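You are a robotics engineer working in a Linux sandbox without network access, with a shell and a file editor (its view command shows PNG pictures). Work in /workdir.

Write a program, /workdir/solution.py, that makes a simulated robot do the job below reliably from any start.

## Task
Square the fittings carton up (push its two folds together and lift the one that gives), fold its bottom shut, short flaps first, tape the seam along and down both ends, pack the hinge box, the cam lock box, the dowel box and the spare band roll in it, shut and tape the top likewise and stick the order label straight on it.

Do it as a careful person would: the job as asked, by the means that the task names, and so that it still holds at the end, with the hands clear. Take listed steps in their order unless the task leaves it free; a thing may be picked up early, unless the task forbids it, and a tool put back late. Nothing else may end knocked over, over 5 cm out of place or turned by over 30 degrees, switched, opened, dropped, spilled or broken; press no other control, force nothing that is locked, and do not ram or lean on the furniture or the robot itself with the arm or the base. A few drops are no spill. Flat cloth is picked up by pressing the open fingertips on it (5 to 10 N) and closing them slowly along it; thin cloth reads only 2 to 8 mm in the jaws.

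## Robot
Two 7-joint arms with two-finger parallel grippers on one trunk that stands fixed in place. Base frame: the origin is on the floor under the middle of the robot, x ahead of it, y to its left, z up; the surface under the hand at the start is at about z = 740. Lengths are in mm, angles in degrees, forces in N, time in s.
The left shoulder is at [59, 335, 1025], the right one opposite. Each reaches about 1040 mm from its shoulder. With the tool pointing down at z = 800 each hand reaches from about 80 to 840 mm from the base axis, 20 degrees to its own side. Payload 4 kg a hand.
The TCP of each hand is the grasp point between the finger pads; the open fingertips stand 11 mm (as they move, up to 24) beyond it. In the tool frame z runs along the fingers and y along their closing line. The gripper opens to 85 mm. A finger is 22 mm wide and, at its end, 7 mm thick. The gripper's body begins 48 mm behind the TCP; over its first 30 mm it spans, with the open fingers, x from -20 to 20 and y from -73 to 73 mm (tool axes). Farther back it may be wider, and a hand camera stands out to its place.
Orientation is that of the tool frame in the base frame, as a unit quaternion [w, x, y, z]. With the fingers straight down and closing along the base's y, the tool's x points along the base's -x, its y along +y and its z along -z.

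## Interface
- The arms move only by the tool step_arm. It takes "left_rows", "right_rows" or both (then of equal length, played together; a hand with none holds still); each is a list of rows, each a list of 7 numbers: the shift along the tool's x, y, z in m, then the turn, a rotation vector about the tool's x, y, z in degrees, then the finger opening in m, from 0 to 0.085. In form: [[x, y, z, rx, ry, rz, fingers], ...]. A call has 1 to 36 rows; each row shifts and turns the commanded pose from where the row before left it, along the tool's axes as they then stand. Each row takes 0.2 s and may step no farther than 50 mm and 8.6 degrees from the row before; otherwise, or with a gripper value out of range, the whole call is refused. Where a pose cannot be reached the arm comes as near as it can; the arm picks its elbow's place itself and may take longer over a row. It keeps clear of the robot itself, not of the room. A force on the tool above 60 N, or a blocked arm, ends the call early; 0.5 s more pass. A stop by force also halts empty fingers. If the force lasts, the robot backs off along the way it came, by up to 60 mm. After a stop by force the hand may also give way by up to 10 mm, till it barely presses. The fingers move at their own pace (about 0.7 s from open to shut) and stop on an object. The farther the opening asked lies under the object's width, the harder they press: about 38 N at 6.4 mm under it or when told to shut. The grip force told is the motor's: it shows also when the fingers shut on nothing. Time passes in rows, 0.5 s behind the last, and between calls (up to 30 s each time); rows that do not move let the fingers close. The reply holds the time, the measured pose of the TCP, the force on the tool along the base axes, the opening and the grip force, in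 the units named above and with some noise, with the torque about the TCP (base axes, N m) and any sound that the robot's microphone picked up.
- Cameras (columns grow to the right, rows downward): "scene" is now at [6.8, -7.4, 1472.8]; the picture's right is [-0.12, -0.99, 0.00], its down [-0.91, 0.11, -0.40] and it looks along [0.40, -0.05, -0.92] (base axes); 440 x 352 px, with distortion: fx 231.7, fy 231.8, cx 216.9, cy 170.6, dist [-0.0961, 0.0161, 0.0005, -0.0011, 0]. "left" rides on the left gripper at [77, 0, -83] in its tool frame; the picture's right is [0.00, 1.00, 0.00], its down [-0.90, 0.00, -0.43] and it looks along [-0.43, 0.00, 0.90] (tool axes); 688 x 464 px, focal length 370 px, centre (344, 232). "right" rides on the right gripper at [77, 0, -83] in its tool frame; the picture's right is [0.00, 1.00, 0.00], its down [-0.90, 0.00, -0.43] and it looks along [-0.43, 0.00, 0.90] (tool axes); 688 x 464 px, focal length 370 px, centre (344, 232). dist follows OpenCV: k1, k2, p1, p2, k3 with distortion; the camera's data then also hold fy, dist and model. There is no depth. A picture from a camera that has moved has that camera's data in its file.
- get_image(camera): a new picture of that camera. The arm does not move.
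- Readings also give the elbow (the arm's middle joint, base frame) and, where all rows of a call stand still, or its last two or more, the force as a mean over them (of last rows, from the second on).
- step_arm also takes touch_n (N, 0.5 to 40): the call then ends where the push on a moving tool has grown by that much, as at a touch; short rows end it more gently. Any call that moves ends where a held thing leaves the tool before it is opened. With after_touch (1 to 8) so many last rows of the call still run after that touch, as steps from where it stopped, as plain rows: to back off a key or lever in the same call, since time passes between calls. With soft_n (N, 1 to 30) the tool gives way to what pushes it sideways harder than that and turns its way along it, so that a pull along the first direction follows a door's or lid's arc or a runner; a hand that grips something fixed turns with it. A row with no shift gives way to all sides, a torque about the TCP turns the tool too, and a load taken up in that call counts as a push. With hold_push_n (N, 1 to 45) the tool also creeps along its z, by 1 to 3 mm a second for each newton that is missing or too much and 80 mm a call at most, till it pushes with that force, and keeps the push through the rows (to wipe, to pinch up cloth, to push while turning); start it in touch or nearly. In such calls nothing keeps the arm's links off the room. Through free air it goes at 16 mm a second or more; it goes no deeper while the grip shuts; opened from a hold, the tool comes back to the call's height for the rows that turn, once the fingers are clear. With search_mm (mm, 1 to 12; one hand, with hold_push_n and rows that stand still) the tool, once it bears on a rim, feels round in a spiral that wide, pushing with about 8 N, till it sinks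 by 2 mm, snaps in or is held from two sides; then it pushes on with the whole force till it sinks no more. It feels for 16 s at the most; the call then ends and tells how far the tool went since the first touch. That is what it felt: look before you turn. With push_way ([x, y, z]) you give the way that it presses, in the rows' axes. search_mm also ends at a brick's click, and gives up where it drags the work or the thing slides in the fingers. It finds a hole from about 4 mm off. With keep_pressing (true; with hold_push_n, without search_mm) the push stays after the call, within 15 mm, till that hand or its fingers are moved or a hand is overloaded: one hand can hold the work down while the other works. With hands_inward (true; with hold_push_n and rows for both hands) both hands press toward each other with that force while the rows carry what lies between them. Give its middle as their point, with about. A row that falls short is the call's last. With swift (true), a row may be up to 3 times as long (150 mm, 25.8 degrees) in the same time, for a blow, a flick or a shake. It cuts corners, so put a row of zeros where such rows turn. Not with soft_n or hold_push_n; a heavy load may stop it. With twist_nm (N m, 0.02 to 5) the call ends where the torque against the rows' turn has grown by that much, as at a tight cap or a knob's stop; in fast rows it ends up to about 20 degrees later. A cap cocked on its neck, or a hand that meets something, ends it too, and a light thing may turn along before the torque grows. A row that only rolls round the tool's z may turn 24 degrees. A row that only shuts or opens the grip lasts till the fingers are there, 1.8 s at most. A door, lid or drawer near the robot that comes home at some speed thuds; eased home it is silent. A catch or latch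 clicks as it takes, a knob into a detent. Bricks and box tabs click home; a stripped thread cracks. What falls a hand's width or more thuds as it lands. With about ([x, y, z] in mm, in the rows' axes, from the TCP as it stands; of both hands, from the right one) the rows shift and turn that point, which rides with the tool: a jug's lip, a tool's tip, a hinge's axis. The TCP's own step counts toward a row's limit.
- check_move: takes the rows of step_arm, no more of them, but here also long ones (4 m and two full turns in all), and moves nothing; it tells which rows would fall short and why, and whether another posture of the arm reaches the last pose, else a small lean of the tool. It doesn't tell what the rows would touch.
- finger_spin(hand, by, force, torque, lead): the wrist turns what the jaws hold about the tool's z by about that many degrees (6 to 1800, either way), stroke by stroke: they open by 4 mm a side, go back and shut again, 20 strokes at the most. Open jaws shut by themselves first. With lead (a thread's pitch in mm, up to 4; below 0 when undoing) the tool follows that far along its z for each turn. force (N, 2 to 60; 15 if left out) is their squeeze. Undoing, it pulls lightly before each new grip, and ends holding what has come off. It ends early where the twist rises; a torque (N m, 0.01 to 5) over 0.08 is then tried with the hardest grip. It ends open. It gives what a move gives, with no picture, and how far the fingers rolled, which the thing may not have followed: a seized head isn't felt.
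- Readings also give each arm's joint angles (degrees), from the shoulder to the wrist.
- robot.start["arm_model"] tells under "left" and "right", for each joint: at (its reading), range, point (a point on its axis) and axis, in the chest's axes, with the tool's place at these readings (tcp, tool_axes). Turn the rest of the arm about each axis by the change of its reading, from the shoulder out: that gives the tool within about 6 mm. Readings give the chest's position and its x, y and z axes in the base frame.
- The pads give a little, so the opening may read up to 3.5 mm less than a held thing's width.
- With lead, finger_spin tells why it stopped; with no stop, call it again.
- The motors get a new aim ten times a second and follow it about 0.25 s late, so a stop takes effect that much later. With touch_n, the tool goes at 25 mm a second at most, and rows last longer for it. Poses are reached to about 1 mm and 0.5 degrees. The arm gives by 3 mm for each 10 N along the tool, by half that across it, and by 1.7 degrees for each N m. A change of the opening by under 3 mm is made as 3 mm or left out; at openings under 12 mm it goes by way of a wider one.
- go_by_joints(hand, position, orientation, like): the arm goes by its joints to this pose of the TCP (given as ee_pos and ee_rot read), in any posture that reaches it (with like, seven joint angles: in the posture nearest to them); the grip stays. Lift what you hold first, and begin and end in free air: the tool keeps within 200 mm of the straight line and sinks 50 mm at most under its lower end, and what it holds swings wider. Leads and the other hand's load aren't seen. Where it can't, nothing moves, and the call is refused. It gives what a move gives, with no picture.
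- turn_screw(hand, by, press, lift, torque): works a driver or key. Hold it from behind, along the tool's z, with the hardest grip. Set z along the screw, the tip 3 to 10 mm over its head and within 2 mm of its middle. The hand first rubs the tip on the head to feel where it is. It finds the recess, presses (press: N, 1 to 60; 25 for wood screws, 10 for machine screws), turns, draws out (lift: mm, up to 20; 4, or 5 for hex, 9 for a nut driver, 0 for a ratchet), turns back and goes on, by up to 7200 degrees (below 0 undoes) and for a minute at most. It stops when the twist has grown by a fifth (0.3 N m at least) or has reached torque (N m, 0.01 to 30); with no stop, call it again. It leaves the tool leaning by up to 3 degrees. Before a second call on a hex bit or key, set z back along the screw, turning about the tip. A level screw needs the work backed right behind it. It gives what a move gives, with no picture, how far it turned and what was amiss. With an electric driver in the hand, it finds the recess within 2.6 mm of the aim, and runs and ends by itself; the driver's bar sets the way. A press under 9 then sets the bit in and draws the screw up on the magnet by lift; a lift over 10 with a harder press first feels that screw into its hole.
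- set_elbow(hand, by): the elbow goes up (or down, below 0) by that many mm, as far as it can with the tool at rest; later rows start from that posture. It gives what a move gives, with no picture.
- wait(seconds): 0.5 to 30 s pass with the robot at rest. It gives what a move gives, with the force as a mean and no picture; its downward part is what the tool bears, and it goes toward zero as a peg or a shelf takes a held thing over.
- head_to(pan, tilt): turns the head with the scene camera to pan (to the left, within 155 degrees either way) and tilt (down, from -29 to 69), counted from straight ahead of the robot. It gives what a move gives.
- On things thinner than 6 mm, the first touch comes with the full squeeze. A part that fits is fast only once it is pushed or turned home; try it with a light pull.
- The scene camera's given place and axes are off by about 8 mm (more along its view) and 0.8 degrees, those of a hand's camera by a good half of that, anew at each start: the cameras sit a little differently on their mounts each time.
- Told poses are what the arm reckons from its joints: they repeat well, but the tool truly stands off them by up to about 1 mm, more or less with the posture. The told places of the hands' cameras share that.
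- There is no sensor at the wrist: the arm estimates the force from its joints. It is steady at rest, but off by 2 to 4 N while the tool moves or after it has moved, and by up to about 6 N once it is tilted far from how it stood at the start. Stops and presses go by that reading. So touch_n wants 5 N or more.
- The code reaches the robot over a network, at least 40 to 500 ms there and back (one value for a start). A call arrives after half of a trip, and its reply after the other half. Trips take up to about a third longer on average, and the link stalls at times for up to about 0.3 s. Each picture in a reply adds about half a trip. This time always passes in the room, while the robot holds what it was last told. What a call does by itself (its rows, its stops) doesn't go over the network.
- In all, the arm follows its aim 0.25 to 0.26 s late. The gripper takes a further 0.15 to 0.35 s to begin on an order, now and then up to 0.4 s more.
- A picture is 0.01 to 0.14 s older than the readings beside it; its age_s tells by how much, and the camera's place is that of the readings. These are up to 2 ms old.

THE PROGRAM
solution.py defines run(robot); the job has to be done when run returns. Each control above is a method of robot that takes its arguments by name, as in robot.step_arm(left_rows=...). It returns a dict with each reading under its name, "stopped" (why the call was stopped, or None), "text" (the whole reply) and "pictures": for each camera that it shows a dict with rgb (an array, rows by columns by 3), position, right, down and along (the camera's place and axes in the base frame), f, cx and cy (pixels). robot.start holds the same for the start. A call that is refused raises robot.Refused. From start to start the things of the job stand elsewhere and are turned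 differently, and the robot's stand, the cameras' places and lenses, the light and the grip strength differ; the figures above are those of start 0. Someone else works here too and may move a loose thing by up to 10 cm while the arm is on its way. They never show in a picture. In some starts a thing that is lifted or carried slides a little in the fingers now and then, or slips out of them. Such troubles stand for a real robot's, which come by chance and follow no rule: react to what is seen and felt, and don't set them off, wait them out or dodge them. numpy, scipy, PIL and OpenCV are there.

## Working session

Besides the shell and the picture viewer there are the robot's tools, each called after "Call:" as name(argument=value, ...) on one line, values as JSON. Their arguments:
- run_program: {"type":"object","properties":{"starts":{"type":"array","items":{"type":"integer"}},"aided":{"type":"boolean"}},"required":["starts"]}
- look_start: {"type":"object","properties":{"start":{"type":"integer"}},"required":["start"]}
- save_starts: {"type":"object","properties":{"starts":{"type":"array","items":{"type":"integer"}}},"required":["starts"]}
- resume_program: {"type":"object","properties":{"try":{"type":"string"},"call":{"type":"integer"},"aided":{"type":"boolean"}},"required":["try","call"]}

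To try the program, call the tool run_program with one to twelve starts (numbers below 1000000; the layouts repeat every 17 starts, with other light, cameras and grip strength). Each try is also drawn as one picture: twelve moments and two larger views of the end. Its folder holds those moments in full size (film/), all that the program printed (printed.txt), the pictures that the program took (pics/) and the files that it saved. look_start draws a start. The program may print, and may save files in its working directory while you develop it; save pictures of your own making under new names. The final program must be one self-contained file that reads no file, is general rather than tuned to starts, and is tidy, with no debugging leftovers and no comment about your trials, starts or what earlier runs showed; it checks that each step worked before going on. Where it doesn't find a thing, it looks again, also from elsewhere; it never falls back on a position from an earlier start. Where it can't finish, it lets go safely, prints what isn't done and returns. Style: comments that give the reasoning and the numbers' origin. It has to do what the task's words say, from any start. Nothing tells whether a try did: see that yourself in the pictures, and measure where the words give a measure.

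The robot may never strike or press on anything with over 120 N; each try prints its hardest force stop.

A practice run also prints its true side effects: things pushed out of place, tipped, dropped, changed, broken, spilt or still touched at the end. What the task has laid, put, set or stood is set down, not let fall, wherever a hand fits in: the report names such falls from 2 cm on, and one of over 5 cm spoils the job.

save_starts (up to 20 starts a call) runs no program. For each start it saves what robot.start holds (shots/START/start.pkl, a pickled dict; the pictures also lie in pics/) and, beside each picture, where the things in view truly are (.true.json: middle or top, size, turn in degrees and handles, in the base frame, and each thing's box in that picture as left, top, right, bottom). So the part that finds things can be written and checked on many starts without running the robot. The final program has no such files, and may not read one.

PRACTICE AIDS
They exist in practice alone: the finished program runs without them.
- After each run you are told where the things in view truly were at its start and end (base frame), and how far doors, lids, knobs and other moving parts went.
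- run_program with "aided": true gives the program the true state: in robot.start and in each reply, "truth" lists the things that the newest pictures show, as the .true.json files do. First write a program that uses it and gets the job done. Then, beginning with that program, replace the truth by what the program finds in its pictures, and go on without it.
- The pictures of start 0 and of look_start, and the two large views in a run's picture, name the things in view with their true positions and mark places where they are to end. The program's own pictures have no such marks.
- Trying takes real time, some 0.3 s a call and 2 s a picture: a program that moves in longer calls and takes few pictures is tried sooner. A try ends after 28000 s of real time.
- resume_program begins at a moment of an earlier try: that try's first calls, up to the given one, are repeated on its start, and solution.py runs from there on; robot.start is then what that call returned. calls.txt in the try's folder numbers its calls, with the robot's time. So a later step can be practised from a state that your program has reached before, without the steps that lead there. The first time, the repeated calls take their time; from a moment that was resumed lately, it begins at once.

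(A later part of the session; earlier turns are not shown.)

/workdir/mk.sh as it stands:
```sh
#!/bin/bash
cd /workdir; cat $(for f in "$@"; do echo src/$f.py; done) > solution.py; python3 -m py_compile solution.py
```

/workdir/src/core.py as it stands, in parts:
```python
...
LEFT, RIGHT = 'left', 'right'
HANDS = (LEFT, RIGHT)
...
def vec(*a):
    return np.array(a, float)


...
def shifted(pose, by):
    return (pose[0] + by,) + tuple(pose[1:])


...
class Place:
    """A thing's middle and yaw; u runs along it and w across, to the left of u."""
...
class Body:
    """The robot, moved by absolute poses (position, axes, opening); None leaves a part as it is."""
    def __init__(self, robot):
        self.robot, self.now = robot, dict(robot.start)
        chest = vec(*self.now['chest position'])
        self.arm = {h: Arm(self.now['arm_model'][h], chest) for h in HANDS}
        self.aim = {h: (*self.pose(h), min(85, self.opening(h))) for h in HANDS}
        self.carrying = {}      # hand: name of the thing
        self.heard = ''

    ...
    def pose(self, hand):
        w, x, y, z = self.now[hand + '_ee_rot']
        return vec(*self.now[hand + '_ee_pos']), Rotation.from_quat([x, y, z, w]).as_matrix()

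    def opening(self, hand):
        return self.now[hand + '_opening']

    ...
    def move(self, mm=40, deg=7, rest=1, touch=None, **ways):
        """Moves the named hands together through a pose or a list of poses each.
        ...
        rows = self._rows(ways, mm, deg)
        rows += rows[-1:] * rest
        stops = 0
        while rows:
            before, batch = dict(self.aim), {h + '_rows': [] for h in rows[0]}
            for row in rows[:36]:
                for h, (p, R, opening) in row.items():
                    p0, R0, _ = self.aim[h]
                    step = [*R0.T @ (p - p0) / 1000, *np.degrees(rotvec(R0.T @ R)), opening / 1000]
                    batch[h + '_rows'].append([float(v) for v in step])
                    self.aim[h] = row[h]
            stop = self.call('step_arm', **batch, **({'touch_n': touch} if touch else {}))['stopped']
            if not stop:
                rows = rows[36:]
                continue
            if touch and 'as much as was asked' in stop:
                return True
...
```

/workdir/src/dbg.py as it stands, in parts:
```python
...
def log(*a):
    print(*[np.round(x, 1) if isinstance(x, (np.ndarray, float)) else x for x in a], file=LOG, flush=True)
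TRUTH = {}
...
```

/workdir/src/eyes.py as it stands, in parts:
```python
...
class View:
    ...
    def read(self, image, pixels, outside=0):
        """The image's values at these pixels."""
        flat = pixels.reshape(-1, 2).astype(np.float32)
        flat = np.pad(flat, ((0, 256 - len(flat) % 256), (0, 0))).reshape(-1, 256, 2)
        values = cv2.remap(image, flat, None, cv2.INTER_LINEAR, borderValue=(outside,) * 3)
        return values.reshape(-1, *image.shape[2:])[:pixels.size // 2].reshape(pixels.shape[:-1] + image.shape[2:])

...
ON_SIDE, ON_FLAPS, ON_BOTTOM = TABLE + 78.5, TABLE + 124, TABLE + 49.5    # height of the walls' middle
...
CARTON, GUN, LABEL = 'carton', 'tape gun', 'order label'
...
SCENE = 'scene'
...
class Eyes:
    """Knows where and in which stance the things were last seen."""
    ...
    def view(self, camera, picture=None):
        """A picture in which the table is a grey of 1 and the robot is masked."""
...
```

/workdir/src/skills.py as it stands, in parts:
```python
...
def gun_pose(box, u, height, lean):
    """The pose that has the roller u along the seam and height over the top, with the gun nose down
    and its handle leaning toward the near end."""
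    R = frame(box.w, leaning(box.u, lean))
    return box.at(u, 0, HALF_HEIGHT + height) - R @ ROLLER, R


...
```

View /workdir/v/a.png

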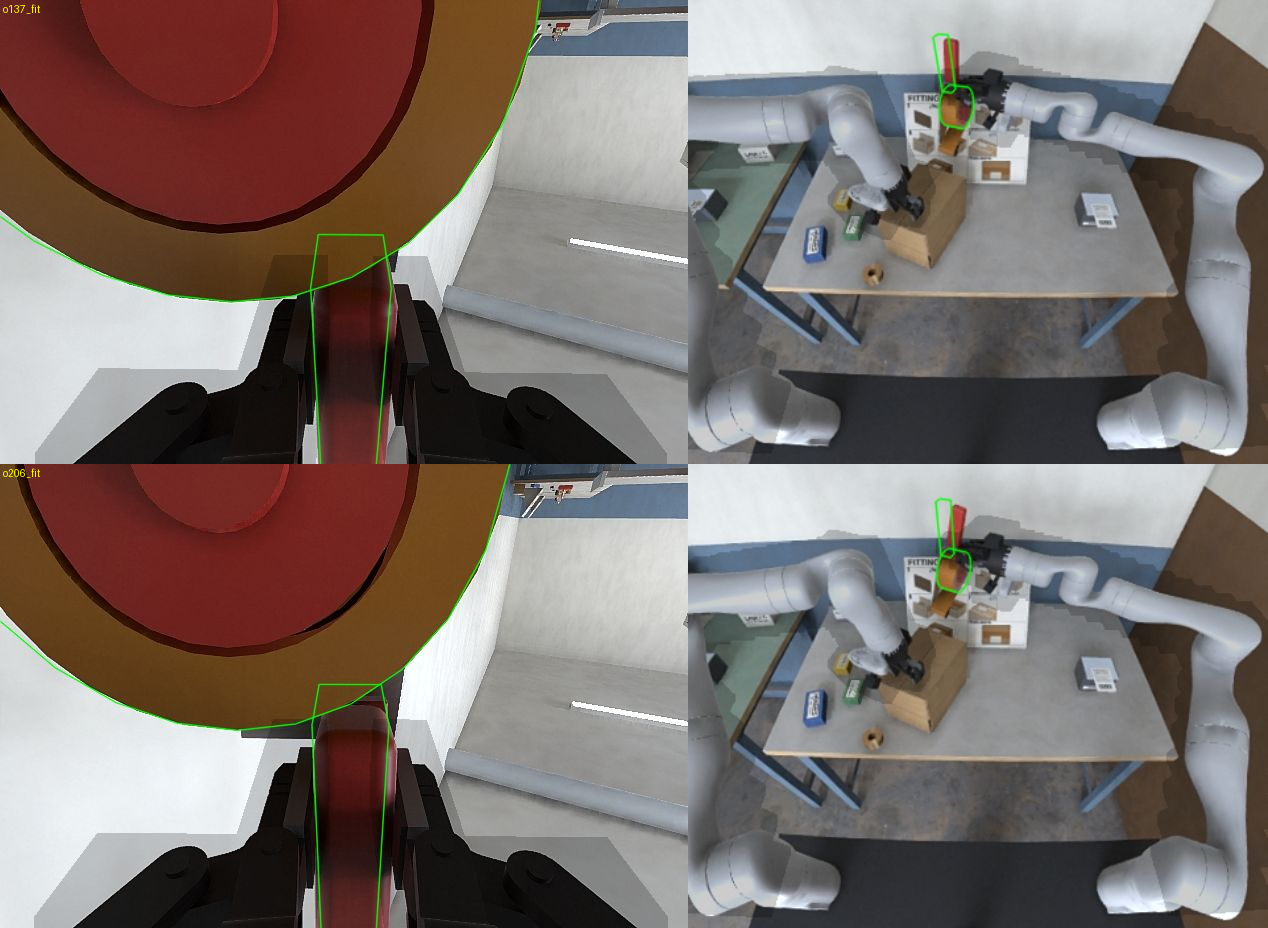

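View /workdir/v/b.png

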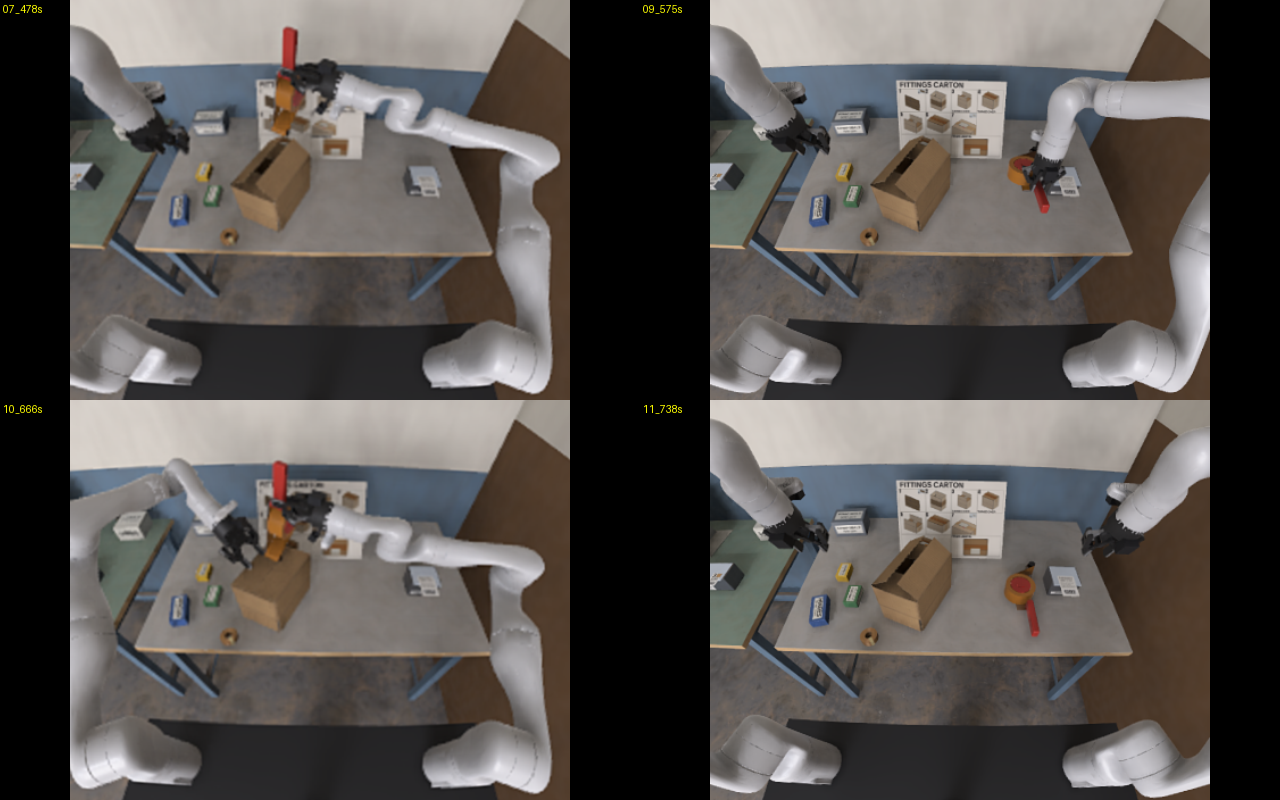

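```bash
cd /workdir; grep -n -A48 "def tape" src_old/skills.py | cut -c1-170; sed -n 66,73p runs/030_start10/log.txt | cut -c1-120; sed -n 76,80p runs/031_start10/log.txt | cut -c1-120; grep -n "tape_seam" runs/036_start10/log.txt | sed 's/ *#.*//; s/|.*T [-0-9. ]*//' | cut -c1-150
```

```text
213:def tape_seam(body, box, roller=ROLLER, start=-50, end=-55):
214-    """Up the far end, along the seam and down the near end, where a tilt brings the blade down."""
215-    way = lambda *points: [gun_pose(box, *p, roller) for p in points]
216-    body.fly(right=way((160, 40, 0), (145, -50, 0), (118, 8, 0), (40, 8, 0), (-40, 8, 25), (-120, 8, 47), (-145, -50, 30)))
217-    body.move(right=way((145, start, 0)), mm=15)
218-    body.heard = ''
219-    body.move(right=way((114, start, 0)), mm=4, rest=5)
220-    body.move(right=way((114, -20, 0), (116, -5, 0), (118, 8, 0), (116, 15, 0), (105, 14, 0), (98, 8, 0), (40, 8, 0)), mm=4)
221-    expect('rip' in body.heard, 'the tape did not take')
222-    # The tape now holds the flaps: the left hand makes way and pins the carton from the side.
223-    aside = beside_pose(box)
224-    body.shift(left=50 * Z)
225-    body.shift(left=100 * box.w)
226-    body.fly(left=shifted(aside, 45 * Z + 15 * box.w))
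227-    body.move(left=shifted(aside, 20 * Z))
228-    body.move(left=aside, mm=6)
229-    body.move(right=way((0, 8, 10), (-40, 8, 25), (-80, 8, 40), (-105, 8, 47)), mm=5, deg=2.5)
230-    body.move(right=way((-116, 9, 47), (-123, 3, 47), (-122, -8, 47), (-118, -30, 47), (-118, end, 47)), mm=4)
231-    body.heard = ''
232-    body.move(right=way((-120, end, 40), (-122, end, 35)), mm=4, deg=2, rest=2)
233-    expect('snap' in body.heard, 'the tape was not cut')
234-    body.move(right=way((-145, end, 30)), mm=6)
235-    body.move(right=way((-150, 60, 20)))
236-    body.shift(left=40 * Z, mm=15)
237-
238-
239-def take_gun(body, grip):
240-    R = frame(-Z, grip.u)
241-    body.fly(right=[(grip.at(z=200), R, 50), (grip.at(), R)])
242-    body.move(right=(grip.at(z=50),))
243-    body.move(right=(grip.at(),), mm=20)
244-    body.grip(RIGHT, 0)
245-    expect(19 < body.opening(RIGHT) < 25, 'the handle of the tape gun is not in the fingers')
246-    body.carrying.add(RIGHT)
247-    body.move(right=(grip.at(z=300),), rest=0)
248-
249-
250-def lay_gun(body, grip):
251-    body.fly(right=(grip.at(z=300), frame(-Z, grip.u)))
252-    body.move(right=(grip.at(z=45),), rest=0)
253-    body.move(right=(grip.at(),), mm=6)
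254-    body.carrying.discard(RIGHT)
255-    body.grip(RIGHT, 50)
256-    body.move(right=(grip.at(z=220),))
257-
258-
259-# ---------------------------------------------------------------- packing
260-
261-FLOOR = TABLE + 6.5     # on the short bottom flaps
66 take_gun:550 r[546 -263 1077] e[0 -0 -0] F[0 -0 -5] g22 | 553,4,864 y-15 t90 I573,79,906 W 89 . 90 B 90 . 90 90 T 0 .
== tape hinge [520, 476, 757] y-166.0 t0 dowel [703, 437, 756] y179.0 t0 cam l [757, 216, 755] y80.0 t0 spare [425, 279,
68 tape_seam:519 r[759 22 1135] e[1 -0 -2] F[1 -1 -4] g22 | 553,4,864 y-15 t90 I573,79,906 W 89 . 90 B 90 . 90 90 T 0 . 
69 tape_seam:520 r[745 26 1045] e[1 -0 -1] F[1 -0 -4] g22 | 553,4,864 y-15 t90 I573,79,906 W 89 . 90 B 90 . 90 90 T 0 . 
70 tape_seam:522 r[718 32 1046] e[4 -3 -1] F[7 -1 -4] g22 | 553,4,864 y-15 t90 I573,79,906 W 89 . 90 B 90 . 90 90 T 0 . 
71 tape_seam:523 r[658 49 1109] e[0 -1 5] F[2 -1 7] g22 | 553,4,864 y-15 t90 I573,78,906 W 89 . 90 B 90 . 90 90 T 0 . 1 
72 tape_seam:523 r[643 53 1109] e[0 -0 5] F[2 -1 8] g22 | 553,4,864 y-15 t90 I573,78,906 W 89 . 90 B 90 . 90 90 T 0 . 1 
73 tape_seam:527 l[499 100 973] e[0 -0 0] F[-0 -1 -0] g56 | 553,4,864 y-15 t90 I573,79,906 W 89 . 90 B 90 . 90 90 T 0 . 
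76 settle:326 | 554,1,864 y-15 t90 I575,76,906 W 90 . 89 B 90 . 90 90 T 0 . 2 0  #
77 tape_seam:579 r[744 26 1046] e[0 -1 -0] F[1 -1 -4] g22 | 554,1,864 y-15 t90 I575,76,906 W 90 . 89 B 90 . 90 90 T 0 . 
78 tape_seam:581 r[717 32 1047] e[3 -3 0] F[6 -2 -4] g22 | 554,1,864 y-15 t90 I575,76,906 W 90 . 89 B 90 . 90 90 T 0 . 2
79 tape_seam:582 r[656 50 1109] e[-1 0 4] F[3 -2 3] g22 | 554,1,864 y-15 t90 I575,76,906 W 90 . 90 B 90 . 90 90 T 0 . 2 
80 tape_seam:582 r[641 54 1109] e[-1 0 4] F[3 -1 3] g22 | 554,1,864 y-15 t90 I575,76,906 W 90 . 90 B 90 . 90 90 T 0 . 2 
112:118 tape_seam:578 r[757 24 1062] e[-1 2 0] F[2 -1 -3] g22/28 
114:120 tape_seam:579 r[744 27 972] e[0 0 0] F[2 -1 -4] g22/29 
115:121 tape_seam:581 r[717 32 973] e[3 -3 1] F[8 -1 -3] g22/29 rip
116:122 tape_seam:582 r[657 50 1036] e[-1 0 6] F[4 -2 7] g22/28 snap, rip, rip, rip, rip
117:123 tape_seam:582 r[642 54 1036] e[-0 0 6] F[4 -2 6] g22/28 
118:124 tape_seam:586 l[499 98 905] e[0 -2 6] F[-0 1 -0] g56/0 STOP stopped in row 3 (left hand): the held thing left the tool; the commanded pose is 
119:125 tape_seam:586 l[499 100 899] e[-0 0 1] F[-1 0 0] g56/0 r[642 54 1036] e[-0 0 6] F[2 -2 6] g22/29 
120:126 tape_seam:587 l[524 198 899] e[-0 1 0] F[-1 -4 -0] g56/0 
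121:127 tape_seam:588 l[596 158 895] e[-0 0 0] F[-4 0 -1] g60/0 
122:128 tape_seam:589 l[592 143 870] e[-0 -0 0] F[0 1 -1] g60/0 
123:129 tape_seam:590 l[592 143 860] e[0 -0 10] F[-2 2 15] g61/3 
124:130 tape_seam:591 r[475 99 1028] e[1 1 5] F[2 -2 5] g22/29 rip, rip, rip, rip, rip
125:131 tape_seam:591 r[362 129 996] e[-1 1 1] F[2 -2 3] g22/29 rip, rip, rip
126:132 tape_seam:592 r[349 133 930] e[-2 1 -2] F[-1 0 -4] g22/28 
127:133 tape_seam:594 r[376 126 953] e[-3 1 1] F[-3 1 -2] g22/29 snap, rip, snap
128:134 tape_seam:596 r[371 127 963] e[0 1 -1] F[1 0 -3] g22/29 
129:135 tape_seam:597 r[396 120 1081] e[-1 1 -1] F[1 -0 -4] g22/29 
130:136 tape_seam:598 l[592 144 890] e[0 1 0] F[-2 -2 -3] g60/0 STOP stopped in row 4 (left hand): the held thing left the tool; the commanded pose is
131:137 tape_seam:598 l[592 144 890] e[0 0 0] F[-1 -2 -2] g60/0 r[396 119 1082] e[-1 -0 0] F[1 -0 -4] g22/28 
```

View /workdir/runs/045_start10/film.png

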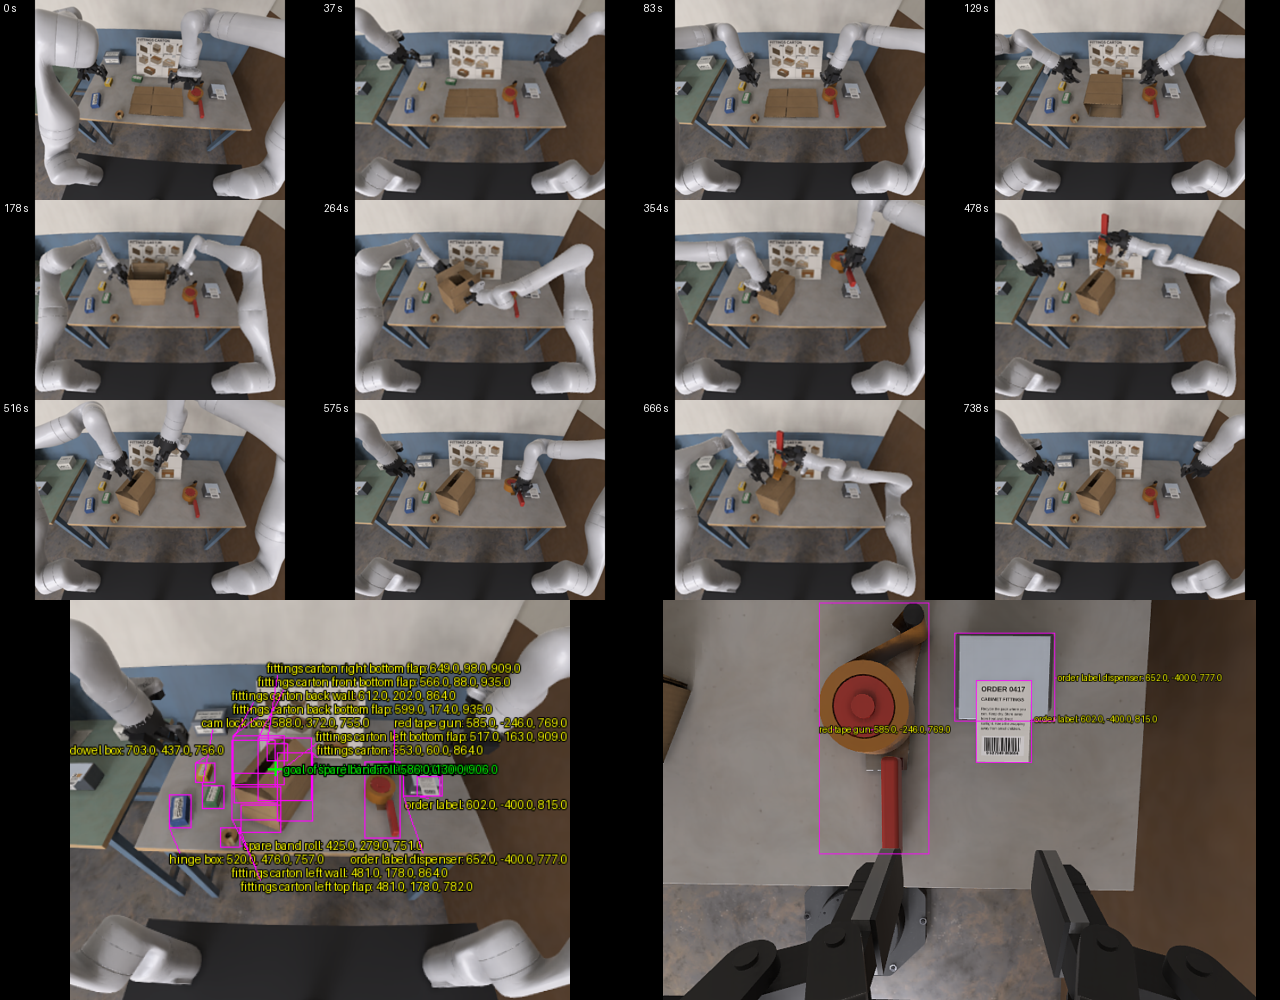

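```bash
cd /workdir; D=runs/045_start0; sed 's/ *#.*//' $D/log.txt | grep -E "tape_seam|!!|gun_slide|bare|see|==" | sed 's/W [0-9. ]* B/B/; s/ T [-0-9. ]*/ /' | cut -c1-170 | tail -n +14
```

```text
  see carton True l+r+s sh [66 29 66 16 21] [476 -31 818] y-91.3 form 1 [-2 -1 1 -2 1] moved [-0 -0] -0  cpu 1.8
  see carton True l+r+s sh [61 16 61 6 12] [490 -20 818] y-90.0 form 1 [-2 -1 1 -1 1] moved [0 0] -0  cpu 1.9
== 2 fold the short bottom flaps call 80
  see carton True l+r+s sh [76] [488 -20 864] y-90.4 form 2 [0 -1 -0 -1 -1] moved [-2 0] -0 err [-1 -1] -0.4 cpu 0.2
== 3 fold the long bottom flaps call 89
  see carton True l+r+s sh [72 72 72 23 16] [489 -23 864] y-89.4 form 3 [1 78 78 -1 -0] moved [1 -4] 1 err [1 -2] 0.6 cpu 1.8
  see carton True l+r+s sh [68 19 8 18 14] [474 -58 864] y46.4 form 3 [-1 78 78 -0 1] moved [-1 -1] -1 err [-0 -1] 0.4 cpu 1.7
  see carton True l+r+s sh [70 70 71 29 13] [466 -79 864] y19.9 form 3  moved [-0 1] -0 err [-0 -0] -0.1 cpu 1.4
== 4 tape the bottom call 130
  see carton True l+r+s sh [75] [467 -81 864] y20.4 form 4 [0 82 74 54 53] moved [2 -1] 0 err [0 1] 0.4 cpu 0.2
  see tape g True r sh [93] [457 -327 740] y0.3   moved [-0 -0] -0  cpu 0.0
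144 tape_seam:1256  r[650 -20 1137] e[-0 1 0] F[-1 -2 -6] g22/37 | 441,-9,864 y-160 t90 B 90 90 90 90 
  -> gun_slide [1.2 3.7 5.3]
147 tape_seam:1259  r[637 -31 1059] e[-1 -1 0] F[-1 -2 -7] g22/38 | 441,-9,864 y-160 t90 B 90 90 90 90 
148 tape_seam:1261  r[612 -40 1061] e[2 0 1] F[5 1 -7] g22/37 | 440,-9,864 y-160 t90 B 90 90 90 90 rip
149 tape_seam:1262  r[610 -41 1061] e[2 0 2] F[7 1 -7] g22/38 | 440,-10,865 y-160 t90 B 90 90 90 90 
150 tape_seam:1263  r[590 -48 1113] e[-0 -0 7] F[1 -2 7] g22/38 | 441,-9,864 y-160 t90 B 90 90 90 90 rip, rip, rip
151 tape_seam:1265  r[590 -47 1113] e[-0 -0 4] F[0 -2 1] g22/38 | 441,-9,864 y-160 t90 B 90 90 90 90 
152 tape_seam:1265  r[590 -48 1113] e[-1 -0 8] F[1 -2 7] g22/38 | 441,-9,864 y-160 t90 B 90 90 90 90 
153 tape_seam:1265  r[590 -48 1113] e[-1 -0 4] F[0 -1 1] g22/38 | 441,-9,864 y-160 t90 B 90 90 90 90 
154 tape_seam:1266  r[535 -68 1113] e[-1 0 4] F[2 -1 1] g22/38 | 441,-9,864 y-160 t90 B 90 90 90 90 rip, rip
155 tape_seam:1269  l[394 -108 974] e[0 0 0] F[1 0 -1] g56/0 | 441,-9,864 y-160 t90 B 90 90 90 90 STOP stopped in row 3 (left hand): the held thing left the tool; the com
156 tape_seam:1269  l[393 -108 973] e[-0 -0 -0] F[2 0 0] g56/0 r[536 -67 1113] e[0 1 4] F[0 -1 -1] g22/38 | 440,-9,864 y-160 t90 B 90 90 90 90 
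157 tape_seam:1270  l[358 -14 973] e[0 0 -0] F[0 -2 1] g56/0 | 440,-9,864 y-160 t90 B 90 90 90 90 
158 tape_seam:1271  l[437 -6 970] e[1 0 0] F[1 1 -1] g60/0 | 440,-9,864 y-160 t90 B 90 90 90 90 
159 tape_seam:1272  l[441 -20 944] e[-0 0 -0] F[1 1 0] g60/0 | 440,-9,864 y-160 t90 B 90 90 90 90 
160 tape_seam:1273  l[440 -24 935] e[-1 -4 11] F[-2 2 21] g53/8 | 442,-13,864 y-160 t90 B 90 90 90 90 
161 tape_seam:1274  r[374 -127 1104] e[-0 1 2] F[0 -1 2] g22/38 | 441,-11,864 y-160 t90 B 90 90 90 90 rip, rip, rip, rip
162 tape_seam:1274  r[247 -175 1060] e[-1 0 -0] F[1 1 -1] g22/37 | 441,-11,864 y-160 t90 B 90 90 90 90 rip, rip, rip
163 tape_seam:1275  r[235 -180 1042] e[-1 -0 -1] F[-3 -3 -6] g22/38 | 441,-11,864 y-160 t90 B 90 90 90 90 
164 tape_seam:1276  r[239 -178 1041] e[-2 -0 -2] F[-5 -3 -7] g22/38 | 443,-10,864 y-160 t90 B 90 90 90 90 rip
165 tape_seam:1276  r[243 -176 1042] e[-3 -0 -1] F[-8 -3 -8] g22/38 | 444,-10,864 y-159 t90 B 90 90 90 90 
166 tape_seam:1276  r[246 -176 1042] e[-3 -1 -1] F[-8 -4 -6] g23/38 | 444,-10,864 y-159 t90 B 90 90 90 90 rip
167 tape_seam:1277  r[247 -175 1009] e[-3 -1 -1] F[-8 -3 -6] g23/38 | 444,-10,864 y-159 t90 B 90 90 90 90 rip
168 tape_seam:1281  r[278 -163 1034] e[-2 -0 -1] F[-4 -4 -8] g23/38 | 444,-9,864 y-159 t90 B 90 90 90 90 snap
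169 tape_seam:1283  r[285 -161 1049] e[0 0 -1] F[-1 0 -8] g22/38 | 444,-9,864 y-159 t90 B 90 90 90 90 
170 tape_seam:1284  r[310 -152 1161] e[-0 -0 -0] F[0 -0 -7] g22/38 | 444,-9,864 y-159 t90 B 90 90 90 90 
171 tape_seam:1285  l[440 -20 961] e[0 0 0] F[2 0 -2] g60/0 | 443,-7,864 y-159 t90 B 90 90 90 90 STOP stopped in row 3 (left hand): the held thing left the tool; the comm
172 tape_seam:1285  l[442 -20 965] e[0 0 0] F[2 1 -1] g60/0 r[310 -152 1161] e[0 -0 -0] F[0 -0 -7] g22/38 | 443,-7,864 y-159 t90 B 90 90 90 90 
173 tape_seam:1286  l[424 27 1034] e[-0 0 0] F[2 1 -2] g60/0 | 443,-7,864 y-159 t90 B 90 90 90 90 
  -> gun_slide [1.4 7.4 9.1]
== 5 turn it over call 181
183 bare_seam:1296  l[311 -112 1022] e[-0 1 -0] F[0 0 2] g85/0 | 443,-7,864 y-159 t90 B 90 90 90 90 
  see carton True l+s sh [86] [471 -80 864] y20.7 form 5 [-1 90 90 90 90] moved [4 1] 0 err [1 -1] -0.3 cpu 0.2
  -> bare_seam 0.0 0.0
  see carton True l+r+s sh [76] [471 -79 864] y20.5 form 5 [-0 90 90 90 90] moved [-0 1] -0 err [1 0] -0.5 cpu 0.2
  see carton True l+r+s sh [79] [478 -58 864] y47.1 form 5 [1 90 90 90 90] moved [0 -1] 0 err [0 -0] 0.1 cpu 0.2
  see carton True l+r+s sh [75] [489 -20 864] y89.8 form 5 [-0 90 90 89 89] moved [-1 -0] -0 err [0 -0] -0.2 cpu 0.2
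== 6 stand it upright call 221
  see carton True l+r+s sh [66 48 17 66 11] [488 -22 818] y-90.5 form 6 [0 2 -1 1 1] moved [-2 -2] -0  cpu 2.6
== 7 pack it and fold the short top flaps call 231
  see hinge  True l sh [93] [624 356 740] y0.3   moved [2 0] 0 err [-0 0] 0.3 cpu 0.0
!! Trying to pack it and fold the short top flaps: the hinge box slipped out of the fingers.
!! Trying to pack it and fold the short top flaps: the robot refused step_arm: 0.0853 is not a number from 0 to 0.085.
!! Trying to pack it and fold the short top flaps: the robot refused step_arm: 0.0853 is not a number from 0 to 0.085.
!! Trying to pack it and fold the short top flaps: the robot refused step_arm: 0.0853 is not a number from 0 to 0.085.
!! Clearing the hands: the robot refused step_arm: 0.0853 is not a number from 0 to 0.085.
!! Not done: pack it and fold the short top flaps; fold the long top flaps; tape the top; stick the label on.
```

```bash
cd /workdir; cat src/e3.py src/job0.py | head -70; grep -E "rip|snap|thud|click" runs/045_start10/log.txt | cut -c1-60; grep -n "" runs/045_start10/calls.txt | sed -n 132,141p | cut -c1-150; D=runs/045_start9; sed 's/ *#.*//' $D/log.txt | grep -A14 "== 3" | head -32 | cut -c1-250
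```

```text
import json
def eye_pose(eye, target, side):
    along = unit(target - eye); up = unit(side - along * (side @ along))
    R = frame(.9 * along + .43 * up, .9 * up - .43 * along)
    return eye - R @ vec(77, 0, -83), R, 85
TR = {}
def shots(b, *cams):
    for c in cams:
        snap(b, c); TR.update(truth(b))
def run(robot):
    b = Body(robot); B.append(b); TR.update(truth(b))
    try:
        b.call('head_to', pan=0, tilt=52)
        b.shift(left=50 * Z, right=50 * Z)
        park(b, LEFT, RIGHT); shots(b, 'scene', LEFT, RIGHT)
        c = TR['carton']; C = Place(*c['centre'], c['yaw']).at(75); C[2] = TABLE
        b.fly(**{h: b.arm[h].within_reach(eye_pose(C + vec(-30, SIDE[h] * 130, 440), C + vec(-30, SIDE[h] * 100, 0), X)) for h in HANDS}); shots(b, LEFT, RIGHT)
        b.fly(**{h: b.arm[h].within_reach(eye_pose(C + vec(-100, SIDE[h] * 260, 380), C + vec(0, SIDE[h] * 60, 0), SIDE[h] * Y)) for h in HANDS}); shots(b, LEFT, RIGHT, 'scene')
    except Trouble as e: print('trouble', e)
    json.dump(TR, open('truth.json', 'w'))


GOODS = {'hinge box': ((110, 55, 35), (-1, 0)), 'cam lock box': ((80, 50, 30), (1, 0)),
         'dowel box': ((70, 45, 32), (-1, 1)), 'spare band roll': ((56, 56, 22), (1, 1))}
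def mark(*a): pass
def seal(b, box, spot, gun):
    mark('short', box); fold_short_flaps(b, box)
    mark('swing', box); swing(b, box.facing(math.copysign(90, spot.yaw)), spot)
    mark('long', spot); fold_long_flaps(b, spot)
    mark('hold', spot); park(b, RIGHT); hold_shut(b, spot)
    mark('gun', spot); take_gun(b, gun)
    mark('tape', spot); tape_seam(b, spot)
    mark('gunback', spot); lay_gun(b, gun)
def job(b, W, first=0, last=9):
    flat, gun = W['flat'], W['gun']
    across, spot = W.get('spot') or work_spot(b, flat, W['edge'], W['leaflet'], W['things'])
    mark('spot', across); mark('spot', spot)
    low = across.but(z=ON_BOTTOM)
    if first <= 0:
        mark('square', None); lying = square_up(b, flat, -30)
        mark('flip1', lying); carry(b, lying, across, HALF_LENGTH, True)
    if first <= 1 <= last:
        seal(b, across, spot, gun)
    if first <= 2 <= last:
        mark('back', spot); swing(b, spot, across.facing(math.copysign(90, spot.yaw)))
        mark('flip2', across); carry(b, across, across.but(z=ON_SIDE), HALF_LENGTH, True)
        mark('flip3', across.but(z=ON_SIDE)); carry(b, across.but(z=ON_SIDE), low, HALF_LENGTH, True)
    if first <= 3 <= last:
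        mark('park', low); park(b, RIGHT)
        for n, (size, where) in GOODS.items():
            for k in range(3):
                mark(n, low)
                if 'look' in W: W[n], low = W['look'](n)
                try: put_good(b, size, low, *where, take_good(b, W[n], size)); break
                except Slipped: b.carrying.clear(); b.shift(left=100 * Z)
        if 'look' in W: W['spot'] = W['look'](n)[1].but(z=ON_FLAPS), spot
    if first <= 4 <= last:
        seal(b, low, spot.but(z=ON_BOTTOM), gun)
243 tape_seam:1263  r[692 64 1114] e[-0 -1 7] F[3 -2 8] g22/
255 tape_seam:1274  r[488 163 1101] e[4 -3 -1] F[6 -2 1] g23
132:132 349.8 s step_arm
133:133 351.9 s step_arm
134:134 354.3 s step_arm
135:135 360.2 s step_arm
136:136 360.5 s get_image
137:137 360.8 s get_image
138:138 363.9 s step_arm
139:139 366.8 s step_arm
140:140 372.0 s step_arm
141:141 374.8 s step_arm
== 3 fold the long bottom flaps call 70
71 carry:1069  l[630 323 1045] e[-0 0 1] F[3 -1 1] g61/0 r[635 -40 1048] e[0 1 -0] F[2 -0 -0] g60/0 | 557,145,864 y-89 t90 W 88 88 91 B 73 77 0 0 T 0 0 . .
  see carton True l+r+s sh [70 69 70 24 17] [634 145 864] y-88.9 form 3 [1 78 78 -1 -1] moved [-1 5] 0 err [-0 -2] 0.1 cpu 1.5
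75 carry:1071  l[630 300 872] e[-0 -2 -1] F[4 -0 -0] g61/0 r[631 -9 878] e[-1 1 0] F[1 0 2] g60/0 | 557,145,864 y-89 t90 W 88 88 91 B 73 77 0 . T 0 0 . .
76 carry:1071  l[630 299 868] e[-0 -1 -1] F[3 -1 0] g61/0 r[631 -8 873] e[-0 1 1] F[0 0 2] g60/0 | 557,145,864 y-89 t90 W 88 88 91 B 73 77 0 . T 0 0 . .
77 carry:1072  l[632 278 868] e[1 7 -1] F[-0 11 0] g61/2 r[633 12 873] e[2 -8 0] F[-0 -11 1] g61/2 | 559,143,864 y-88 t90 W 89 89 90 B 73 77 0 0 T 0 0 . .
78 carry:1074  l[532 247 868] e[-2 3 -1] F[-5 11 -0] g60/2 r[709 48 874] e[7 -10 2] F[8 -9 0] g61/1 | 569,97,864 y-48 t90 W 90 90 89 B 73 77 0 0 T 0 0 . .
79 carry:1076  l[518 259 868] e[0 0 0] F[5 1 0] g59/0 r[718 40 873] e[0 0 0] F[0 -0 1] g60/0 | 566,99,864 y-47 t90 W 90 90 89 B 73 77 0 0 T 0 0 . . STOP stopped in row 4 (left hand): the held thing left the tool; the commanded pose is now the measure
80 carry:1076  l[514 265 868] e[-1 0 -0] F[4 2 1] g59/0 r[721 36 872] e[-0 -0 -0] F[0 0 1] g60/0 | 566,99,864 y-47 t90 W 90 90 89 B 73 77 0 0 T 0 0 . .
81 carry:1077  l[495 285 1044] e[0 0 0] F[4 -1 -0] g59/0 r[651 -5 1015] e[-0 0 0] F[0 0 -0] g60/0 | 566,99,864 y-47 t90 W 90 90 89 B 73 77 0 0 T 0 0 . .
82 carry:1069  l[633 242 1015] e[0 -0 1] F[1 -2 2] g59/0 r[511 51 1044] e[-0 0 0] F[1 -1 0] g60/0 | 566,99,864 y-47 t90 W 90 90 89 B 73 77 0 0 T 0 . . 0
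  see carton True l+r+s sh [60 61 12 13 14] [621 151 864] y-47.4 form 3 [-1 78 78 0 0] moved [1 -1] -0 err [-1 -0] -0.4 cpu 1.6
86 carry:1071  l[663 248 991] e[0 0 0] F[2 -1 2] g59/0 r[513 52 1001] e[0 0 0] F[1 -1 0] g60/0 | 576,121,879 y-51 t96 W 89 89 90 B 73 77 0 -1 T . . 0 0 STOP stopped in row 11 (left hand): the force on the tool changed by as much as was asked; the com
!! Trying to fold the long bottom flaps: something is in the way.
87 let_go:1766  l[624 262 1066] e[-1 0 -1] F[3 -2 -1] g59/0 | 564,142,864 y-60 t90 W 89 89 90 B 73 77 0 -1 T 0 . 0 .
--
== 3 fold the long bottom flaps call 110
111 carry:1069  l[537 336 1049] e[1 0 0] F[5 0 2] g60/0 r[674 11 1030] e[0 0 -0] F[1 0 -0] g60/0 | 564,142,864 y-60 t90 W 89 89 90 B 73 77 0 -1 T 0 0 . .
  see carton True l+r+s sh [66 66 25 25 19] [630 180 864] y-59.7 form 3 [1 78 78 0 -0] moved [0 -1] 0 err [-0 -1] 0.3 cpu 1.8
115 carry:1071  l[551 314 878] e[-1 1 -0] F[4 -1 0] g60/0 r[705 44 878] e[1 0 1] F[2 0 0] g60/0 | 564,142,864 y-60 t90 W 89 89 90 B 73 77 0 -1 T 0 0 . .
116 carry:1071  l[552 313 874] e[-1 1 -0] F[2 1 2] g60/0 r[704 45 874] e[0 0 1] F[1 0 -0] g60/0 | 564,142,864 y-60 t90 W 89 89 90 B 73 77 0 -1 T 0 0 . .
117 carry:1072  l[565 293 874] e[-2 6 0] F[-2 9 3] g60/1 r[694 63 874] e[6 -7 2] F[5 -7 0] g60/0 | 566,141,864 y-60 t90 W 90 90 90 B 73 77 0 -1 T 0 0 . .
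118 carry:1074  l[536 270 874] e[-3 5 -0] F[-4 8 1] g61/2 r[712 72 874] e[7 -8 2] F[7 -7 -0] g61/1 | 570,121,864 y-47 t90 W 90 90 89 B 73 77 0 -1 T 0 0 . .
119 carry:1076  l[519 288 874] e[-1 1 0] F[4 -1 -0] g60/0 r[725 60 874] e[-0 1 1] F[1 -0 0] g60/0 | 568,123,864 y-47 t90 W 89 89 90 B 73 77 0 -1 T 0 0 . .
120 carry:1077  l[498 306 1048] e[-1 0 0] F[3 0 -0] g60/0 r[627 8 1006] e[-1 0 1] F[0 1 -0] g60/0 | 568,123,864 y-47 t90 W 89 89 90 B 73 77 0 -1 T . 0 0 .
121 carry:1069  l[635 264 1014] e[-1 1 -0] F[2 -2 -0] g60/0 r[514 75 1045] e[-1 0 1] F[0 -1 -0] g60/0 | 568,123,864 y-47 t90 W 89 89 90 B 73 77 0 -1 T 0 . . 0
122 settle:391 J r[515 74 1044] e[0 -0 0] F[0 -1 -1] g60/0 | 568,123,864 y-47 t90 W 89 89 90 B 73 77 0 -1 T 0 . . 0
  see carton True l+r+s sh [66 20 30 66 12] [625 175 864] y-47.1 form 3 [-0 78 78 -1 -0] moved [0 -0] -0 err [1 -1] -0.1 cpu 1.6
126 carry:1071  l[665 270 991] e[0 0 0] F[1 -1 3] g60/1 r[518 75 1002] e[0 0 0] F[-0 -1 0] g60/0 | 579,143,878 y-50 t95 W 88 88 91 B 73 77 0 -1 T . . 0 0 STOP stopped in row 11 (left hand): the force on the tool changed by as much as was asked; the c
!! Trying to fold the long bottom flaps: something is in the way.
127 let_go:1766  l[626 281 1067] e[-0 0 -1] F[2 -2 1] g60/0 | 567,163,864 y-58 t90 W 88 88 91 B 73 77 0 -1 T 0 . 0 .
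--
```

```bash
cd /workdir; D=runs/045_start1; sed 's/ *#.*//' $D/log.txt | tail -n 22 | head -14 | cut -c1-200;  D=runs/045_start0; sed 's/ *#.*//' $D/log.txt | grep -A16 "== 7" | cut -c1-200; sed 's/ *#.*//' $D/log.txt | grep -B1 -A12 "take_good" | head -14 | cut -c1-120;  sed 's/ *#.*//' runs/045_start10/log.txt | grep -E "take_good|set_aside" | cut -c1-120
```

```text
  -> squaring_place [582 190 740] y-90
18 clear:1669  r[500 -311 1079] e[0 1 -1] F[-1 1 -1] g85/0 | W . . . B . . . . T 0 . 0 .
19 take_good:1350  l[562 412 973] e[-0 1 1] F[-1 -1 2] g85/0 | W 2 . 178 B 0 . 0 . T 0 . 0 0
  see dowel  True l sh [100] [561 412 740] y-104.0   moved [-1 -0] -0 err [-2 -0] -0.0 cpu 0.0
21 take_good:1352  l[561 410 827] e[0 -2 0] F[-1 -2 -1] g71/0 | 520,139,742 y-33 t0 W 2 . 178 B 0 . 0 . T 0 . 0 0
22 take_good:1353  l[562 410 772] e[1 -2 -0] F[-1 -1 2] g71/0 | 520,139,742 y-33 t0 W 2 . 178 B 0 . 0 . T 0 . 0 0
23 take_good:1354  l[562 410 772] e[1 -1 0] F[-1 -0 2] g45/8 | 520,139,742 y-33 t0 W 2 . 178 B 0 . 0 . T 0 . 0 0
!! Trying to square the carton up: the dowel box is not in the fingers.
24 let_go:1766  l[561 411 1096] e[-0 1 1] F[-0 -3 2] g44/0 | 520,139,742 y-33 t0 W 2 . . B . . . . T 0 . 0 .
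REFUSED let_go:1766 the robot refused step_arm: 0.0853 is not a number from 0 to 0.085
!! Trying to square the carton up: the robot refused step_arm: 0.0853 is not a number from 0 to 0.085.
25 let_go:1766  l[561 412 1130] e[0 1 -1] F[-2 -1 1] g44/0 | 520,139,742 y-33 t0 W . . . B . . . . T 0 . 0 .
REFUSED let_go:1766 the robot refused step_arm: 0.0853 is not a number from 0 to 0.085
!! Trying to square the carton up: the robot refused step_arm: 0.0853 is not a number from 0 to 0.085.
== 7 pack it and fold the short top flaps call 231
232 pack:1739  r[442 -194 1033] e[0 -1 1] F[1 -0 -2] g85/0 | 567,-20,790 y-90 t90 W 90 90 89 B 89 89 . . T 0 1 1 0
233 settle:391 J r[442 -193 1033] e[0 0 1] F[-0 -1 -1] g85/0 | 567,-20,790 y-90 t90 W 90 90 89 B 89 89 . . T 0 1 1 0
234 take_good:1350  l[621 357 975] e[-1 1 0] F[1 0 1] g85/0 | 567,-20,790 y-90 t90 W . 90 89 B . 89 . 90 T 0 1 1 0
  see hinge  True l sh [93] [624 356 740] y0.3   moved [2 0] 0 err [-0 0] 0.3 cpu 0.0
236 take_good:1352  l[623 356 830] e[-0 0 0] F[1 -0 1] g81/0 | 567,-20,790 y-90 t90 W 90 90 89 B . 89 . . T 0 1 1 0
237 take_good:1353  l[624 356 775] e[0 -0 0] F[1 -1 2] g81/0 | 567,-20,790 y-90 t90 W 90 90 89 B . 89 . . T 0 1 1 0
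238 take_good:1354  l[624 356 776] e[0 -0 0] F[0 -0 5] g54/18 | 567,-20,790 y-90 t90 W 90 90 89 B . 89 . . T 0 1 1 0
239 take_good:1358 SLIPPED stopped in row 6 (left hand): the held thing left the tool; the commanded pose is now the measured one
!! Trying to pack it and fold the short top flaps: the hinge box slipped out of the fingers.
240 let_go:1766  l[624 356 1096] e[0 -0 1] F[1 -0 -1] g51/0 | 567,-20,790 y-90 t90 W . 90 89 B . 89 90 90 T 0 1 1 0
REFUSED let_go:1766 the robot refused step_arm: 0.0853 is not a number from 0 to 0.085
!! Trying to pack it and fold the short top flaps: the robot refused step_arm: 0.0853 is not a number from 0 to 0.085.
241 let_go:1766  l[624 356 1130] e[-0 0 -0] F[2 0 1] g51/0 | 567,-20,790 y-90 t90 W . 90 89 B . 89 90 90 T 0 1 1 0
REFUSED let_go:1766 the robot refused step_arm: 0.0853 is not a number from 0 to 0.085
!! Trying to pack it and fold the short top flaps: the robot refused step_arm: 0.0853 is not a number from 0 to 0.085.
242 let_go:1766  l[600 355 1147] e[0 -0 0] F[1 0 2] g51/0 | 567,-20,790 y-90 t90 W . 90 89 B . 89 90 90 T 0 1 1 0
27 clear:1669  r[500 -411 1079] e[0 0 -1] F[-2 0 -0] g85/0 | W 2 . 178 B 0 . 0 0 T 0 . 0 0
28 take_good:1350  l[522 174 975] e[0 -1 0] F[0 -0 0] g85/0 | W 2 . 178 B 0 . 0 . T 0 . 0 0
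  see hinge  True l sh [81] [519 174 740] y-174.2   moved [-2 -0] 0 err [-3 -1] -0.2 cpu 0.0
30 take_good:1352  l[520 175 829] e[0 0 -1] F[1 -0 2] g81/0 | 473,12,742 y-90 t0 W 2 . 178 B 0 . 0 . T 0 . 0 0
31 take_good:1353  l[520 174 775] e[1 0 -0] F[2 0 2] g81/0 | 473,12,742 y-90 t0 W 2 . 178 B 0 . 0 . T 0 . 0 0
32 take_good:1354  l[520 174 775] e[1 0 0] F[1 0 2] g54/17 | 473,12,742 y-90 t0 W 2 . 178 B 0 . 0 . T 0 . 0 0
33 take_good:1358  l[519 174 995] e[-0 0 -0] F[1 -0 -2] g54/17 | 473,12,742 y-90 t0 W 2 . . B 0 . 0 . T 0 . 0 0
34 set_aside:1377  l[622 356 996] e[-0 -0 1] F[0 1 -1] g54/17 | 473,12,742 y-90 t0 W 2 . 178 B . . . 0 T 0 . 0 0
35 set_aside:1378  l[622 356 845] e[0 0 -0] F[2 -0 0] g54/18 | 473,12,742 y-90 t0 W 2 . 178 B 0 . 0 . T 0 . 0 .
36 set_aside:1379  l[622 356 810] e[0 0 -0] F[2 1 0] g54/17 | 473,12,742 y-90 t0 W 2 . 178 B 0 . 0 . T 0 . 0 .
37 set_aside:1380  l[622 356 775] e[-0 -0 0] F[0 0 1] g54/17 | 473,12,742 y-90 t0 W 2 . 178 B 0 . 0 . T 0 . 0 .
38 set_aside:1382  l[622 356 775] e[0 0 0] F[0 0 1] g71/0 | 473,12,742 y-90 t0 W 2 . 178 B 0 . 0 . T 0 . 0 .
39 set_aside:1383  l[622 356 976] e[0 0 1] F[1 -0 0] g71/0 | 473,12,742 y-90 t0 W 2 . 178 B . . . 0 T 0 . 0 0
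40 square_up:970  l[442 143 965] e[0 -1 1] F[2 1 0] g0/31 r[445 -270 970] e[-0 -0 -0] F[-1 0 0] g0/22 | 473,12,742 y-90 
21 take_good:1350  l[710 223 952] e[0 0 -1] F[-1 1 0] g85/0 | 565,115,742 y-90 t0 W 2 . . B 0 . 0 . T 0 . 0 0
23 take_good:1352  l[757 215 825] e[-0 -0 -0] F[0 1 0] g76/0 | 565,115,742 y-90 t0 W 2 . 178 B 0 . 0 . T 0 0 0 0
24 take_good:1353  l[757 215 770] e[-0 -1 0] F[-3 -0 -0] g76/0 | 565,115,742 y-90 t0 W 2 . 178 B 0 . 0 . T 0 0 0 0
25 take_good:1354  l[757 215 770] e[0 -1 0] F[-3 -0 0] g50/16 | 565,115,742 y-90 t0 W 2 . 178 B 0 . 0 . T 0 0 0 0
26 take_good:1358  l[711 223 972] e[-0 -0 0] F[-1 -1 -2] g50/16 | 565,115,742 y-90 t0 W 2 . . B 0 . 0 . T 0 . 0 0
27 set_aside:1377  l[586 372 989] e[0 -0 -1] F[-4 -1 0] g50/15 | 565,115,742 y-90 t0 W 2 2 . B 0 0 0 . T 0 . 0 .
28 set_aside:1378  l[586 372 840] e[0 0 0] F[0 0 1] g50/15 | 565,115,742 y-90 t0 W 2 . 178 B 0 . 0 . T 0 . 0 0
29 set_aside:1379  l[586 371 805] e[0 -1 0] F[-1 0 -0] g50/16 | 565,115,742 y-90 t0 W 2 . 178 B 0 . 0 . T 0 . 0 0
30 set_aside:1380  l[586 372 771] e[0 -0 1] F[-2 -1 0] g50/15 | 565,115,742 y-90 t0 W 2 . 178 B 0 . 0 . T 0 . 0 0
31 set_aside:1382  l[586 372 771] e[0 -0 1] F[-2 -1 0] g66/0 | 565,115,742 y-90 t0 W 2 . 178 B 0 . 0 . T 0 . 0 0
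32 set_aside:1383  l[586 371 971] e[0 -1 1] F[-1 -3 0] g66/0 | 565,115,742 y-90 t0 W 2 2 . B 0 0 0 . T 0 . 0 .
```

```bash
cd /workdir; tail -1 runs/045_start10/log.txt; python3 - <<'E'
p='src/core.py'; s=open(p).read()
s=s.replace("opening / 1000]","min(opening, 85) / 1000]")
s=s.replace("self.aim = {h: (*self.pose(h), min(85, self.opening(h))) for h in HANDS}","self.aim = {h: (*self.pose(h), self.opening(h)) for h in HANDS}")
open(p,'w').write(s)
E
cat > src/e5.py <<'E'

def gun_truth(b, e):
    e.view(SCENE); t = TRUTH.get('red tape gun')
    if t:
        p, R = b.pose(RIGHT)
        log('GUN', {k: v for k, v in t.items() if k != 'box'}, 'centre', (vec(*t['centre']) - p) @ R)
def run(robot):
    b = Body(robot); e = Eyes(b)
    b.aim[RIGHT] = (*b.pose(RIGHT), 0); b.carrying[RIGHT] = GUN
    box = Place(582, 136, ON_FLAPS, -25)
    gun_truth(b, e); e.view(LEFT); e.view(RIGHT); log(list(TRUTH))
    def way(w, *pts): return [shifted(gun_pose(box, *p), w * box.w) for p in pts]
    for w in (22, 17, 13, 10, 7, 4, 0):
        b.move(right=way(w, (140, -70, 0)), mm=15); b.heard = ''
        b.move(right=way(w, (112, -70, 0)), mm=4, rest=3)
        b.move(right=way(w, (112, -15, 0)), mm=4, rest=2)
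        log('W', w, b.heard)
        if 'rip' in b.heard: break
        b.move(right=way(w, (140, -15, 0)), mm=15)
    gun_truth(b, e)
    b.move(right=way(w, (117, -5, 0), (118, 8, 0), (116, 15, 0), (105, 14, 0), (98, 8, 0)), mm=4, rest=2)
    b.move(right=way(w, (40, 8, 0)), mm=4)
    e.view(LEFT); gun_truth(b, e)
E
./mk.sh core eyes skills job dbg e5
```

```text
table 386 -588 596 [(np.float64(804.2250000000001), np.float64(-197.0)), (np.float64(814.9750000000001), np.float64(233.0))] {'scene': [2.0, -0.4, -0.9, 0.0, 0.3, -0.0], 'left': [4.9, 1.3, -5.6, -0.2, 0.1, 0.5], 'right': [-0.9, 0.8, 3.3, 0.5, -0.7, -0.3]}
```

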